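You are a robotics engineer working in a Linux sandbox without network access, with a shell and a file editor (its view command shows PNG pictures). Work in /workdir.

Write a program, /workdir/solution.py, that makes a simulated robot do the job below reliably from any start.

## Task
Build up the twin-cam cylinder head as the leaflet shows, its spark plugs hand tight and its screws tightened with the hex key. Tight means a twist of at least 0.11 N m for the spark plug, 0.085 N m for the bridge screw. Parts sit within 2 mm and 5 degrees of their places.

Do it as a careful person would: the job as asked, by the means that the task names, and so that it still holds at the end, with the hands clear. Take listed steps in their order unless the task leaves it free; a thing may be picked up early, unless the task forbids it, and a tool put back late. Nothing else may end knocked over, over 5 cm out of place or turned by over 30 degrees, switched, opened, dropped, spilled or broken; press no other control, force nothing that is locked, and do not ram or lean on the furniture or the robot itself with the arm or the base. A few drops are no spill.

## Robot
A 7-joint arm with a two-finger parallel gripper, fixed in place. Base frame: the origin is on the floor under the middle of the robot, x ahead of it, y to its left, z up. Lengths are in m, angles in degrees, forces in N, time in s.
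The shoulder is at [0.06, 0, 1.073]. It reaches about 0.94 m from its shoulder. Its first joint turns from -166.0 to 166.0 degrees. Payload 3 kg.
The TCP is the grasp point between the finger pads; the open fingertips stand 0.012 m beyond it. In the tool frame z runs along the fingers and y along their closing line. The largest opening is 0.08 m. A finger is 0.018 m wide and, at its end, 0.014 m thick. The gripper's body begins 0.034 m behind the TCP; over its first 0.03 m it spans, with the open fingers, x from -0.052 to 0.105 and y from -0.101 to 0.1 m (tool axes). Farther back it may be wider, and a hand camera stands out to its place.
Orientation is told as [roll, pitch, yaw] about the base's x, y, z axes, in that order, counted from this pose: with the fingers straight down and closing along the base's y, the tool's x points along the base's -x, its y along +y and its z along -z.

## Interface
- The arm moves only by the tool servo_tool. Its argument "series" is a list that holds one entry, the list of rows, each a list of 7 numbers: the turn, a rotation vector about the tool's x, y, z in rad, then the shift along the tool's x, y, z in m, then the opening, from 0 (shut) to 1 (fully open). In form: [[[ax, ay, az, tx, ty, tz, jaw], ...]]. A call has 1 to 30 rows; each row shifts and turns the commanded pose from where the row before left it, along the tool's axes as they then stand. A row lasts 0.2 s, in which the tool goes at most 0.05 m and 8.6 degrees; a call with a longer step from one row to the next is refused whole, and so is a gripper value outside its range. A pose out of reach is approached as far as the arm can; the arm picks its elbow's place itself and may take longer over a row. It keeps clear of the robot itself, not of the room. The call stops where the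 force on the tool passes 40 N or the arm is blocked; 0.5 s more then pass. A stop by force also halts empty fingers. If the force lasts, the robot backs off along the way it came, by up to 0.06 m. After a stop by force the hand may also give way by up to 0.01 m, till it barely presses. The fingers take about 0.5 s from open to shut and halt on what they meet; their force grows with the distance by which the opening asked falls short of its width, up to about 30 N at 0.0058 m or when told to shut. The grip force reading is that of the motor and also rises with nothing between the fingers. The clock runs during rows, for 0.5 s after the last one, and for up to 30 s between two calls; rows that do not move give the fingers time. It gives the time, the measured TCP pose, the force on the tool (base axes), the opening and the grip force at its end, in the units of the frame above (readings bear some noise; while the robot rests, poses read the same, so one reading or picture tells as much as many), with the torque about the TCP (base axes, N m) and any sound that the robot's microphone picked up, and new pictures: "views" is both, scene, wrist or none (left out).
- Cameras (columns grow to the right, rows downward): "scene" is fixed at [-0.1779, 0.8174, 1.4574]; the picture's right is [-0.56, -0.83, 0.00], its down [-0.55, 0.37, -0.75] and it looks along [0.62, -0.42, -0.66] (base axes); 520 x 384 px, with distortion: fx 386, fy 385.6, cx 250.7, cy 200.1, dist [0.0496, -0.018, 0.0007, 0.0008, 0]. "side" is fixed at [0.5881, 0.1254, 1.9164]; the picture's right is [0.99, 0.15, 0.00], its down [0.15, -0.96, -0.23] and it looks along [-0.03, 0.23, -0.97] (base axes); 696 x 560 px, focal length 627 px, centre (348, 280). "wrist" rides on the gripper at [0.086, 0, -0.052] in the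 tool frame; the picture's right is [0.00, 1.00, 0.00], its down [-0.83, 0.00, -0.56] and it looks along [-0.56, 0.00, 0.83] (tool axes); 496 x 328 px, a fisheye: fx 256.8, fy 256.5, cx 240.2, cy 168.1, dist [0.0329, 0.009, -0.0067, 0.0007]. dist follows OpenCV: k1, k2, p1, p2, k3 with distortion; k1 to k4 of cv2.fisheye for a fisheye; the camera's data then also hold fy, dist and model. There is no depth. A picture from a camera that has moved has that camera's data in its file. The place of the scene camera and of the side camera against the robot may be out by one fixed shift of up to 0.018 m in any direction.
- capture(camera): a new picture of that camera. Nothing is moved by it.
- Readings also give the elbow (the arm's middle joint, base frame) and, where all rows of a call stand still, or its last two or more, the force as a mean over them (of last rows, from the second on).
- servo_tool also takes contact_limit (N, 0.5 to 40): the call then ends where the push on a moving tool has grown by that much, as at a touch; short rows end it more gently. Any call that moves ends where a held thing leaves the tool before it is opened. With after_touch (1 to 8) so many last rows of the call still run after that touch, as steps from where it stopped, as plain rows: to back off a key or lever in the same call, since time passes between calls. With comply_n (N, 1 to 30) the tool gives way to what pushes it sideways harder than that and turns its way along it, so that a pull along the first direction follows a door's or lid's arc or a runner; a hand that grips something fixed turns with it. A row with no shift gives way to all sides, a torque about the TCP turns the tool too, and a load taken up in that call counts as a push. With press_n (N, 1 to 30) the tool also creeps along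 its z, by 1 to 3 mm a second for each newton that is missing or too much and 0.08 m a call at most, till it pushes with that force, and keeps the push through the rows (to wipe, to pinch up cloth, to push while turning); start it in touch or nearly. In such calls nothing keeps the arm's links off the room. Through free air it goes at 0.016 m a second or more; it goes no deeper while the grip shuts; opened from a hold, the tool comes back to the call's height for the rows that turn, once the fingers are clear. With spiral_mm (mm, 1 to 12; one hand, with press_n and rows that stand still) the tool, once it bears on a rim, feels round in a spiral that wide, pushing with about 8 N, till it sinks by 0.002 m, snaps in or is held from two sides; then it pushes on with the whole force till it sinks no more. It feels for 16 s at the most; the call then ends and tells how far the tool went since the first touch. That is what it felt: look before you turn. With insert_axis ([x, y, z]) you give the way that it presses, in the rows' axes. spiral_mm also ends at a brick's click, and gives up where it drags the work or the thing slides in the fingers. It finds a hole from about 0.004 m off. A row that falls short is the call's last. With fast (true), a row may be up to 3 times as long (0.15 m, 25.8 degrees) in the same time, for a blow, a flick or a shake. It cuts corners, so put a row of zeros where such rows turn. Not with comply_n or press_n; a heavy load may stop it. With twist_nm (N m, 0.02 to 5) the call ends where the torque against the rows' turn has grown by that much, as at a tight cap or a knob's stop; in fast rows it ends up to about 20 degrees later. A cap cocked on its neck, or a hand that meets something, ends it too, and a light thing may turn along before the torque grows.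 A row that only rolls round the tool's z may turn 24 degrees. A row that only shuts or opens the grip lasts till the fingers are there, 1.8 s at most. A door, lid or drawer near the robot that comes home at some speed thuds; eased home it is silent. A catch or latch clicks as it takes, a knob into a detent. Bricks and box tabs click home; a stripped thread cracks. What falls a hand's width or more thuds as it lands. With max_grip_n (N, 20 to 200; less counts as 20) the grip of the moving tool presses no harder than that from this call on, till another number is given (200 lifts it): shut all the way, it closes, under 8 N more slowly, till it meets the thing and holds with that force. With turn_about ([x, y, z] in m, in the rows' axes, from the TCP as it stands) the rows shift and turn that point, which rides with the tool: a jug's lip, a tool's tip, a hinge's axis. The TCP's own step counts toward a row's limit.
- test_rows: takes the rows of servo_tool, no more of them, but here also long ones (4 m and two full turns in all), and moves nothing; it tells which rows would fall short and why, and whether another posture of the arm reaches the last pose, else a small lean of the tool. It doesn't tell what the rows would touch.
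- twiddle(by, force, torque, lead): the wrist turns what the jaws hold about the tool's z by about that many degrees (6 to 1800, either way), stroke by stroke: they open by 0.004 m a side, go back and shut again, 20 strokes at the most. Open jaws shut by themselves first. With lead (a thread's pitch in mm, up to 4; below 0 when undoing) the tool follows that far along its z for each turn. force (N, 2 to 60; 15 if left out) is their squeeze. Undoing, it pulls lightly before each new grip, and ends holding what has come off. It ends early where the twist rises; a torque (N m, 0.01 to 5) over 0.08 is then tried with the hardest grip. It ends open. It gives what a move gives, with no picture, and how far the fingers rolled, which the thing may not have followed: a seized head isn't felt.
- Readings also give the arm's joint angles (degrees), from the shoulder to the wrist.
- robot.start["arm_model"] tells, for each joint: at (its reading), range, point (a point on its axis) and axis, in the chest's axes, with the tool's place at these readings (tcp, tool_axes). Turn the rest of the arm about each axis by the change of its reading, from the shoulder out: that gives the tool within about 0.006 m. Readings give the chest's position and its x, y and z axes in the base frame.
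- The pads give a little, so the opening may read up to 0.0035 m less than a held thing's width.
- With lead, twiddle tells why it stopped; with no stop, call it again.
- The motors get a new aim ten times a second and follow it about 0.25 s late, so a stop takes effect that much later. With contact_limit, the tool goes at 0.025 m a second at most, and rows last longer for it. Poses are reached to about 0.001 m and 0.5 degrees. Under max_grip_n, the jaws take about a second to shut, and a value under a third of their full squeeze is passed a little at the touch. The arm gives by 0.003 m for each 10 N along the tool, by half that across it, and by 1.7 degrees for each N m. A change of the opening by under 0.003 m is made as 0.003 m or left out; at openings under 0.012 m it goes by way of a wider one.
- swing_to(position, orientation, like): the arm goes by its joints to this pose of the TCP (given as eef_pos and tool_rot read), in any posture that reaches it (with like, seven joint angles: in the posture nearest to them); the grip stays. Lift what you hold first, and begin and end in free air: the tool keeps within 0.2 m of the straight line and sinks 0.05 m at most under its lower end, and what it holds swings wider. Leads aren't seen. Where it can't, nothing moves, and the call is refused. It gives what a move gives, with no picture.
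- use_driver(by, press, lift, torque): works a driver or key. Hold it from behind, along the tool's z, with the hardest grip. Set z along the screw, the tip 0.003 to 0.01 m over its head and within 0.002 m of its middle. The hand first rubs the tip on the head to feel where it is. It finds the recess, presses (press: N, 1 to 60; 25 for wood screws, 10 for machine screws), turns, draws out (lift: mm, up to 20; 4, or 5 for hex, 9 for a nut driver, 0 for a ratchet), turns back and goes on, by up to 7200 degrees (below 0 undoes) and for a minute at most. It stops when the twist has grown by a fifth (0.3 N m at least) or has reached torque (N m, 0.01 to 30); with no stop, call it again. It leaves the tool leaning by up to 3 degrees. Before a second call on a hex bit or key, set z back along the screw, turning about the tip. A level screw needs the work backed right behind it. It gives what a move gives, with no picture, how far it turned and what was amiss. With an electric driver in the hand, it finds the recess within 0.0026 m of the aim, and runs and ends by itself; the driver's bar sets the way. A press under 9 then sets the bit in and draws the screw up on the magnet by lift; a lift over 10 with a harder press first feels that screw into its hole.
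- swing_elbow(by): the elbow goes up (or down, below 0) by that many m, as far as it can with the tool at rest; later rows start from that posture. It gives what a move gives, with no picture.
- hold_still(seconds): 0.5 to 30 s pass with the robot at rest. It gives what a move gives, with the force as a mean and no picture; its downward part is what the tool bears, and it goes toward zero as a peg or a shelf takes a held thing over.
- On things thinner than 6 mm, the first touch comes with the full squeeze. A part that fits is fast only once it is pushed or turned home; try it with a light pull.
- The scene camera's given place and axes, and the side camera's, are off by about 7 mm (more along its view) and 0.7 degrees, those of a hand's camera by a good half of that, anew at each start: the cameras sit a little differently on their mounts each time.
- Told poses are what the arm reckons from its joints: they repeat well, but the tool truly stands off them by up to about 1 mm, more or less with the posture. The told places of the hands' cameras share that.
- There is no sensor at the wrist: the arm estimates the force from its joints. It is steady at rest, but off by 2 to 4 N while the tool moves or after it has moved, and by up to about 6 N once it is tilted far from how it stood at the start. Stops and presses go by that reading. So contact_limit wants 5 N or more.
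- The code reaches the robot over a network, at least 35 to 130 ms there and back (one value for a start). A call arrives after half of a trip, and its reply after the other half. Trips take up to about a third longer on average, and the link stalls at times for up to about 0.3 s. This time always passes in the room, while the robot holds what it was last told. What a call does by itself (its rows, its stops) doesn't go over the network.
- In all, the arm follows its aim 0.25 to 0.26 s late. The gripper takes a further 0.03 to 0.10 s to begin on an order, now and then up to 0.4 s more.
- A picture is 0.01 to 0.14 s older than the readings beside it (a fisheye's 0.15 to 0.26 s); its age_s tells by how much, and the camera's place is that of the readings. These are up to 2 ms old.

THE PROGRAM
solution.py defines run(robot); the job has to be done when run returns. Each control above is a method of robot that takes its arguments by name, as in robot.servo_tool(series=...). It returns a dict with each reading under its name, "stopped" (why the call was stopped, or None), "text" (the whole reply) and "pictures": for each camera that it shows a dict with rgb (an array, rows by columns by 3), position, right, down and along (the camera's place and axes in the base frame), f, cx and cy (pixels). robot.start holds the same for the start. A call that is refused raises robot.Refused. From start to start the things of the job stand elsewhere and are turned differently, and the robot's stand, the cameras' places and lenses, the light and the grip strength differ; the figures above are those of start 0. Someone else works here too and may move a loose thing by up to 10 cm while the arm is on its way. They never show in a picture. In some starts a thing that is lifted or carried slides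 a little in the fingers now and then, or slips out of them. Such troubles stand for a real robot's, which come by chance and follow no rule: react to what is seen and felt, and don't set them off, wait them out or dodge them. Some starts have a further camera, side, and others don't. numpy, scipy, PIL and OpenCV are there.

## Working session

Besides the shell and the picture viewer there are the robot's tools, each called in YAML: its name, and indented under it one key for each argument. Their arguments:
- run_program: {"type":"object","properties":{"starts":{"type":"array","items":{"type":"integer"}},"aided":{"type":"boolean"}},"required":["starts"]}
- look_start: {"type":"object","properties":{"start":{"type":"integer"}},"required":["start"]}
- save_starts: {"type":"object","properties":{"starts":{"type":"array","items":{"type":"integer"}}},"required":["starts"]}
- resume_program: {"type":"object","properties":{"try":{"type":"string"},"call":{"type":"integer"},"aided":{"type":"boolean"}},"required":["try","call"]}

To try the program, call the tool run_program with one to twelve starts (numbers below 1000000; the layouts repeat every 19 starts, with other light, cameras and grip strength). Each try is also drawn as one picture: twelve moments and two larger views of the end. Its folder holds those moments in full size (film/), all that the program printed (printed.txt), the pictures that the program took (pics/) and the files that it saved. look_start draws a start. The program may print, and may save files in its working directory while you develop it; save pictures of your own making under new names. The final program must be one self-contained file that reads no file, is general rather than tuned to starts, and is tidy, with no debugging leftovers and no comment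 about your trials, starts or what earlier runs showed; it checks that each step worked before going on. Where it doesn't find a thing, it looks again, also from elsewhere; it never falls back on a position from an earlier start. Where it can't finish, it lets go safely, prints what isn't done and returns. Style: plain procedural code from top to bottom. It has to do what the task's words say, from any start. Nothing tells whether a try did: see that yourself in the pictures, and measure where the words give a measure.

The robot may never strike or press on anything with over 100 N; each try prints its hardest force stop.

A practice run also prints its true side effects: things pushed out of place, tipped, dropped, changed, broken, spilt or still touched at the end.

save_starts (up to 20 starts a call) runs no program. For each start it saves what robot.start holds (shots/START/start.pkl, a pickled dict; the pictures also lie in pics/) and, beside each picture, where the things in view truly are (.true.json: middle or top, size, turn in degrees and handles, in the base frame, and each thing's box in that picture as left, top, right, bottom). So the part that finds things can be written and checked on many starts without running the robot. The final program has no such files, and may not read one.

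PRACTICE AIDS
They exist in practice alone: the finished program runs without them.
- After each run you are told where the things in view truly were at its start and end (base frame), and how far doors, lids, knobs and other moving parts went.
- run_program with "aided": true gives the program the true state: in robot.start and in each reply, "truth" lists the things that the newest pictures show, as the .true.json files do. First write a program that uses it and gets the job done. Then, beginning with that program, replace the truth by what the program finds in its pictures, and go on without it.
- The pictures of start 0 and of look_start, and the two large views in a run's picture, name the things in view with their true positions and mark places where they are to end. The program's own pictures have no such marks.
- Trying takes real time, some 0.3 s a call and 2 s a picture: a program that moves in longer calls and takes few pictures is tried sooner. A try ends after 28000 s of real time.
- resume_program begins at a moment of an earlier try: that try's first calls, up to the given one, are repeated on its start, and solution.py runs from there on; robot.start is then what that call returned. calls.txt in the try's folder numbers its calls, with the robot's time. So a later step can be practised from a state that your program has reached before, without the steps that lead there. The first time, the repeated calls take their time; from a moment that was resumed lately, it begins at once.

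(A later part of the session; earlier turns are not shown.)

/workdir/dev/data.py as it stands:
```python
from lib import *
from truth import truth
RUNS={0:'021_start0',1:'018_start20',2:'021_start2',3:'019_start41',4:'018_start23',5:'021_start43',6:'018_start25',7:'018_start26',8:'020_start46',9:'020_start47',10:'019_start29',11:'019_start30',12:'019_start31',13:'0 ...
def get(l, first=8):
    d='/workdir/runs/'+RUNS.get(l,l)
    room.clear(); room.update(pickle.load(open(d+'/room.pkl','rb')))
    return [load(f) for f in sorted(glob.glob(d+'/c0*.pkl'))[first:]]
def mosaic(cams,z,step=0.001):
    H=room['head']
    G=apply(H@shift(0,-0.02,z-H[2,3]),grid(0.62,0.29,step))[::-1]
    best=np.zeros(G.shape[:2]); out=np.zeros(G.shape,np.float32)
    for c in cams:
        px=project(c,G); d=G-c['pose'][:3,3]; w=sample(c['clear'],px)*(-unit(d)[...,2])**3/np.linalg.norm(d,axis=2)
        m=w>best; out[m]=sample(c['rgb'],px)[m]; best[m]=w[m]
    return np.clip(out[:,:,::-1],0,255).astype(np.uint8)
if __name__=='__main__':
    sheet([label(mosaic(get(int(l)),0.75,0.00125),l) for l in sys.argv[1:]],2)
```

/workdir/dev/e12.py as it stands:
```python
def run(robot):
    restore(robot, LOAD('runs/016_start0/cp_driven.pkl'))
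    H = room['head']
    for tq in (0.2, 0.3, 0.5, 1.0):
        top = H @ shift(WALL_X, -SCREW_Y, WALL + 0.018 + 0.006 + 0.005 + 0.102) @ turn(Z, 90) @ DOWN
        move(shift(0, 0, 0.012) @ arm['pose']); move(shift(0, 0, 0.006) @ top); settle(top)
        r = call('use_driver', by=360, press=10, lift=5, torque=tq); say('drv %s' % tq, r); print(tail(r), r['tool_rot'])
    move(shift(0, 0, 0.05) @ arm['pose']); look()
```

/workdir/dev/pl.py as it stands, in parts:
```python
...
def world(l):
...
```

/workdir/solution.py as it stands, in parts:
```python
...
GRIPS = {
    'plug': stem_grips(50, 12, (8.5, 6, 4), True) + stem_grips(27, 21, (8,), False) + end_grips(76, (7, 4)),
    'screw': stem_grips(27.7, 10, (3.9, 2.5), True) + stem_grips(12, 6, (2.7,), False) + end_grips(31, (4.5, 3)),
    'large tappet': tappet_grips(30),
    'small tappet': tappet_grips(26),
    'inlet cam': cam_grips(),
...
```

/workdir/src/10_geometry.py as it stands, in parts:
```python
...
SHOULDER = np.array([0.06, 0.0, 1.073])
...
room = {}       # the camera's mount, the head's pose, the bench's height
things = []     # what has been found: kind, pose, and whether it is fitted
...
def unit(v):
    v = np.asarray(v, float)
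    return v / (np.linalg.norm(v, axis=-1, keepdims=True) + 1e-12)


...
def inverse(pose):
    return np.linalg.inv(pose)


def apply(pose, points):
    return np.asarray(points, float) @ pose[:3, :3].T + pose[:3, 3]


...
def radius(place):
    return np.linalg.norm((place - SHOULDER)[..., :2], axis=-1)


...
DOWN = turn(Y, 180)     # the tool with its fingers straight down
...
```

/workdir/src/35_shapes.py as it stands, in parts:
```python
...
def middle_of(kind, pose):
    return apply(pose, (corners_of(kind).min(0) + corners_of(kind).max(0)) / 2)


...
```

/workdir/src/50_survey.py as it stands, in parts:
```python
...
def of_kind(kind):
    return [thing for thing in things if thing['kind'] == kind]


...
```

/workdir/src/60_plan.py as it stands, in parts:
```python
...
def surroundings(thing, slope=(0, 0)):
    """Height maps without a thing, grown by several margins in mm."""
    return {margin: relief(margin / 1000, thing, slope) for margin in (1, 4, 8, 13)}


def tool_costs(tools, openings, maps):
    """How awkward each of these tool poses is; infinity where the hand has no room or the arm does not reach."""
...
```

```bash
cd /workdir/dev; export OMP_NUM_THREADS=1 OPENBLAS_NUM_THREADS=1
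cat > t16.py <<'E'
from pl import *
rng=np.random.default_rng(0)
for l,kind,xy in ((0,'screw',(102,124)),(2,'screw',(58,101)),(8,'screw',(82,100)),(18,'large tappet',(-90,132)),(13,'screw',(-8,102)),(6,'screw',(74,-86))):
    world(l); H=room['head']
    t=min(of_kind(kind),key=lambda t:np.linalg.norm(apply(inverse(H),middle_of(kind,t['pose']))[:2]*1000-xy))
    things[:]=[x for x in things if x is t or x['kind'] not in GRIPS or x['kind']=='key']
    maps=surroundings(t)
    print(l,kind,xy,'r %.3f'%radius(t['pose'][:3,3]),'axis',(inverse(H)@t['pose'])[:3,2].round(2),'leaflet',(inverse(H)@of_kind('leaflet')[0]['pose'])[:2,3].round(3),'shoulder',apply(inverse(H),SHOULDER).round(2))
    n=30000
    v=rng.normal(size=(n,3))*[1,1,0]; v=unit(v)*np.radians(55*np.sqrt(rng.random((n,1))))
    R=(Rotation.from_rotvec(v)*Rotation.from_euler('z',rng.random((n,1))*2*np.pi)).as_matrix()@DOWN[:3,:3]
    for op in (0,0.08):
        tips=np.array([(x,s*(op/2+y),0.012) for x in (-0.009,0.009) for s in (-1,1) for y in (0,0.0145)])
        P=np.einsum('nij,kj->nki',R,tips); low=P[np.arange(n),P[:,:,2].argmin(1)]
        for name,at,r in ((('head',0.0277,0.005),('shank',0.012,0.003)) if kind=='screw' else (('top',0.024,0),)):
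            c=apply(t['pose'],at*Z)+r*Z
            T=np.tile(np.eye(4),(n,1,1)); T[:,:3,:3]=R; T[:,:3,3]=c-low
            cost=tool_costs(T,np.full(n,op),maps)
            ok=np.isfinite(cost); i=cost.argmin()
            print('   open',op,name,ok.sum(),'best %.1f'%cost[i],'z',(inverse(H)@T[i])[:3,2].round(2),'x',(inverse(H)@T[i])[:3,0].round(2))
E
python3 t16.py
```

```text
0 screw (102, 124) r 0.869 axis [ 0.93 -0.35  0.1 ] leaflet [0.052 0.219] shoulder [-0.11 -0.72  0.25]
   open 0 head 0 best inf z [ 0.01  0.62 -0.78] x [0.82 0.44 0.37]
   open 0 shank 0 best inf z [ 0.01  0.62 -0.78] x [0.82 0.44 0.37]
   open 0.08 head 0 best inf z [ 0.01  0.62 -0.78] x [0.82 0.44 0.37]
   open 0.08 shank 0 best inf z [ 0.01  0.62 -0.78] x [0.82 0.44 0.37]
2 screw (58, 101) r 0.726 axis [0.99 0.11 0.1 ] leaflet [0.105 0.152] shoulder [-0.15 -0.6   0.25]
   open 0 head 1 best 4.3 z [-0.09 -0.27 -0.96] x [-0.24 -0.93  0.28]
   open 0 shank 0 best inf z [-0.7   0.   -0.72] x [ 0.59 -0.57 -0.57]
   open 0.08 head 1 best 4.3 z [-0.09 -0.27 -0.96] x [-0.24 -0.93  0.28]
   open 0.08 shank 0 best inf z [-0.7   0.   -0.72] x [ 0.59 -0.57 -0.57]
8 screw (82, 100) r 0.754 axis [-0.41  0.89 -0.2 ] leaflet [-0.096  0.213] shoulder [ 0.09 -0.67  0.25]
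   open 0 head 0 best inf z [-0.12  0.21 -0.97] x [ 0.91 -0.37 -0.19]
   open 0 shank 2 best 5.5 z [-0.54 -0.04 -0.84] x [ 0.21 -0.97 -0.09]
   open 0.08 head 66 best 0.9 z [ 0.02  0.   -1.  ] x [-0.18  0.98  0.  ]
   open 0.08 shank 13 best 6.0 z [-0.68 -0.24 -0.69] x [-0.68 -0.16  0.72]
18 large tappet (-90, 132) r 0.782 axis [-0.  0.  1.] leaflet [0.039 0.174] shoulder [-0.1  -0.65  0.25]
   open 0 top 194 best 0.8 z [ 0.05 -0.01 -1.  ] x [ 0.49 -0.87  0.03]
   open 0.08 top 922 best 0.0 z [-0.    0.02 -1.  ] x [-0.02 -1.   -0.02]
13 screw (-8, 102) r 0.609 axis [-0.38  0.91 -0.16] leaflet [0.058 0.196] shoulder [-0.06 -0.52  0.25]
   open 0 head 498 best 0.3 z [-0.05 -0.25 -0.97] x [-0.04 -0.97  0.26]
   open 0 shank 15 best 5.1 z [ 0.3  -0.62 -0.72] x [-0.   -0.76  0.65]
   open 0.08 head 967 best 0.5 z [ 0.04 -0.31 -0.95] x [-0.05 -0.95  0.31]
   open 0.08 shank 117 best 2.0 z [ 0.03 -0.64 -0.77] x [-0.05 -0.77  0.64]
6 screw (74, -86) r 0.484 axis [-0.97 -0.18  0.14] leaflet [0.014 0.217] shoulder [ 0.09 -0.57  0.25]
   open 0 head 0 best inf z [-0.    0.37 -0.93] x [ 0.9  -0.4  -0.16]
   open 0 shank 0 best inf z [-0.    0.37 -0.93] x [ 0.9  -0.4  -0.16]
   open 0.08 head 4 best 8.1 z [-0.51  0.49 -0.71] x [ 0.69  0.72 -0.  ]
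   open 0.08 shank 0 best inf z [-0.    0.37 -0.93] x [ 0.9  -0.4  -0.16]
```

```bash
cd /workdir; grep -n -B6 -A6 "twiddle" dev/e[3-9].py dev/e1[0-2].py | cut -c1-260 | head -60; grep -n -B12 -A8 "use_driver" dev/e12.py | cut -c1-260 | head -60; for r in runs/0{08,09,10,11}_start0; do grep -h -i "twid\|rolled" $r/printed.txt | cut -c1-420 | head -3; done;  grep -h -i "turned\|twist" runs/01[5-7]_start0/printed.txt | cut -c1-500 | head -8
```

```text
dev/e6.py-9-    move(shift(0, 0, 0.06) @ arm['pose'])
dev/e6.py-10-    top = H @ shift(PLUG_X, 0, 0.052) @ turn(Z, 90) @ DOWN
dev/e6.py-11-    move(shift(0, 0, 0.05) @ top); look('above')
dev/e6.py-12-    move(shift(0, 0, 0.01) @ top); settle(top); say('top'); look('top')
dev/e6.py-13-    checkpoint('top')
dev/e6.py-14-    for k in range(3):
dev/e6.py:15:        r = call('twiddle', by=1800, force=15, torque=0.15, lead=1.25); say('tw', r); print(tail(r))
dev/e6.py-16-        look('tw')
dev/e6.py-17-        if r['stopped']: break
--
dev/e7.py-1-def run(robot):
dev/e7.py-2-    restore(robot, LOAD('runs/009_start0/cp_top.pkl')); _calls[0] = 65
dev/e7.py-3-    H = room['head']
dev/e7.py-4-    for tq in (0.15, 0.2, 0.3, 0.6):
dev/e7.py:5:        r = call('twiddle', by=180, force=15, torque=tq, lead=1.25); say('tw', r); print(tail(r))
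dev/e7.py-6-        look('tw')
dev/e7.py-7-    set_jaws(0.04)
dev/e7.py-8-    move(shift(0, 0, 0.08) @ arm['pose'])
dev/e7.py-9-    # tappet
dev/e7.py-10-    for c, bx, pitch, rad in (((0.489, 0.376), 0.0595, 20, 0.015), ((0.404, 0.539), 0.0245, 20, 0.015)):
dev/e7.py-11-        tap = shift(c[0], c[1], 0.764)
1-def run(robot):
2-    restore(robot, LOAD('runs/016_start0/cp_driven.pkl'))
3-    H = room['head']
4-    for tq in (0.2, 0.3, 0.5, 1.0):
5-        top = H @ shift(WALL_X, -SCREW_Y, WALL + 0.018 + 0.006 + 0.005 + 0.102) @ turn(Z, 90) @ DOWN
6-        move(shift(0, 0, 0.012) @ arm['pose']); move(shift(0, 0, 0.006) @ top); settle(top)
7:        r = call('use_driver', by=360, press=10, lift=5, torque=tq); say('drv %s' % tq, r); print(tail(r), r['tool_rot'])
8-    move(shift(0, 0, 0.05) @ arm['pose']); look()
t: 180.7 | mean force: [0.99, 0.03, 0.98] | torque: [0.18, 0.03, 0.07] | opening: 0.02 | gripper_force: 0.1 | fingers rolled: 1200.0 | strokes: 8
t: 233.6 | mean force: [0.32, 0.63, 0.84] | torque: [0.1, -0.14, -0.08] | opening: 0.0207 | gripper_force: 0.0 | fingers rolled: 595.0 | strokes: 6 | stopped: the twist at the wrist rose to the torque asked for
t: 252.2 | mean force: [1.23, -0.1, 0.48] | torque: [0.17, -0.03, -0.13] | opening: 0.0196 | gripper_force: 0.2 | fingers rolled: 129.0 | strokes: 3 | stopped: the twist at the wrist rose to the torque asked for
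t: 281.5 | mean force: [-0.14, 0.35, 0.49] | torque: [0.18, -0.11, 0.07] | opening: 0.0198 | gripper_force: 0.1 | fingers rolled: 180.0 | strokes: 3
t: 315.2 | mean force: [0.56, -0.2, 0.99] | torque: [0.12, 0.02, 0.01] | opening: 0.0198 | gripper_force: 0.0 | fingers rolled: 137.0 | strokes: 4 | stopped: it turns too hard, or the strokes slip, at about 0.27 N m
t: 794.0 | torque: [0.05, -0.06, -0.25] | opening: 0.0169 | gripper_force: 30.2 | turned: 261.0 [0.3, 0.0, -54.6]
t: 845.3 | torque: [0.08, 0.0, -0.2] | opening: 0.0169 | gripper_force: 30.3 | turned: 989.0 [-0.4, -0.4, -59.5]
t: 892.5 | torque: [-0.06, 0.06, -0.19] | opening: 0.0169 | gripper_force: 30.3 | turned: 747.0 [-0.2, -0.2, -64.5]
drv head [ 87.8 -65.2 143.9] F [ 0.9 -0.7  2. ] open 16.9 the twist has grown t=902
t: 901.8 | torque: [0.13, -0.01, -0.21] | opening: 0.0169 | gripper_force: 30.4 | turned: 123.0 | stopped: the twist has grown [0.0, -0.3, -16.0]
drv 0.2 head [ 88.3 -65.7 143.8] F [1.4 1.1 0.9] open 16.9 the twist has grown t=926
t: 925.6 | torque: [0.04, -0.05, -0.1] | opening: 0.0169 | gripper_force: 29.8 | turned: 0.0 | stopped: the twist has grown [-0.4, 0.4, -144.9]
drv 0.3 head [ 88.1 -65.  143.6] F [0.4 0.9 2. ] open 16.9 the twist has grown t=948
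```

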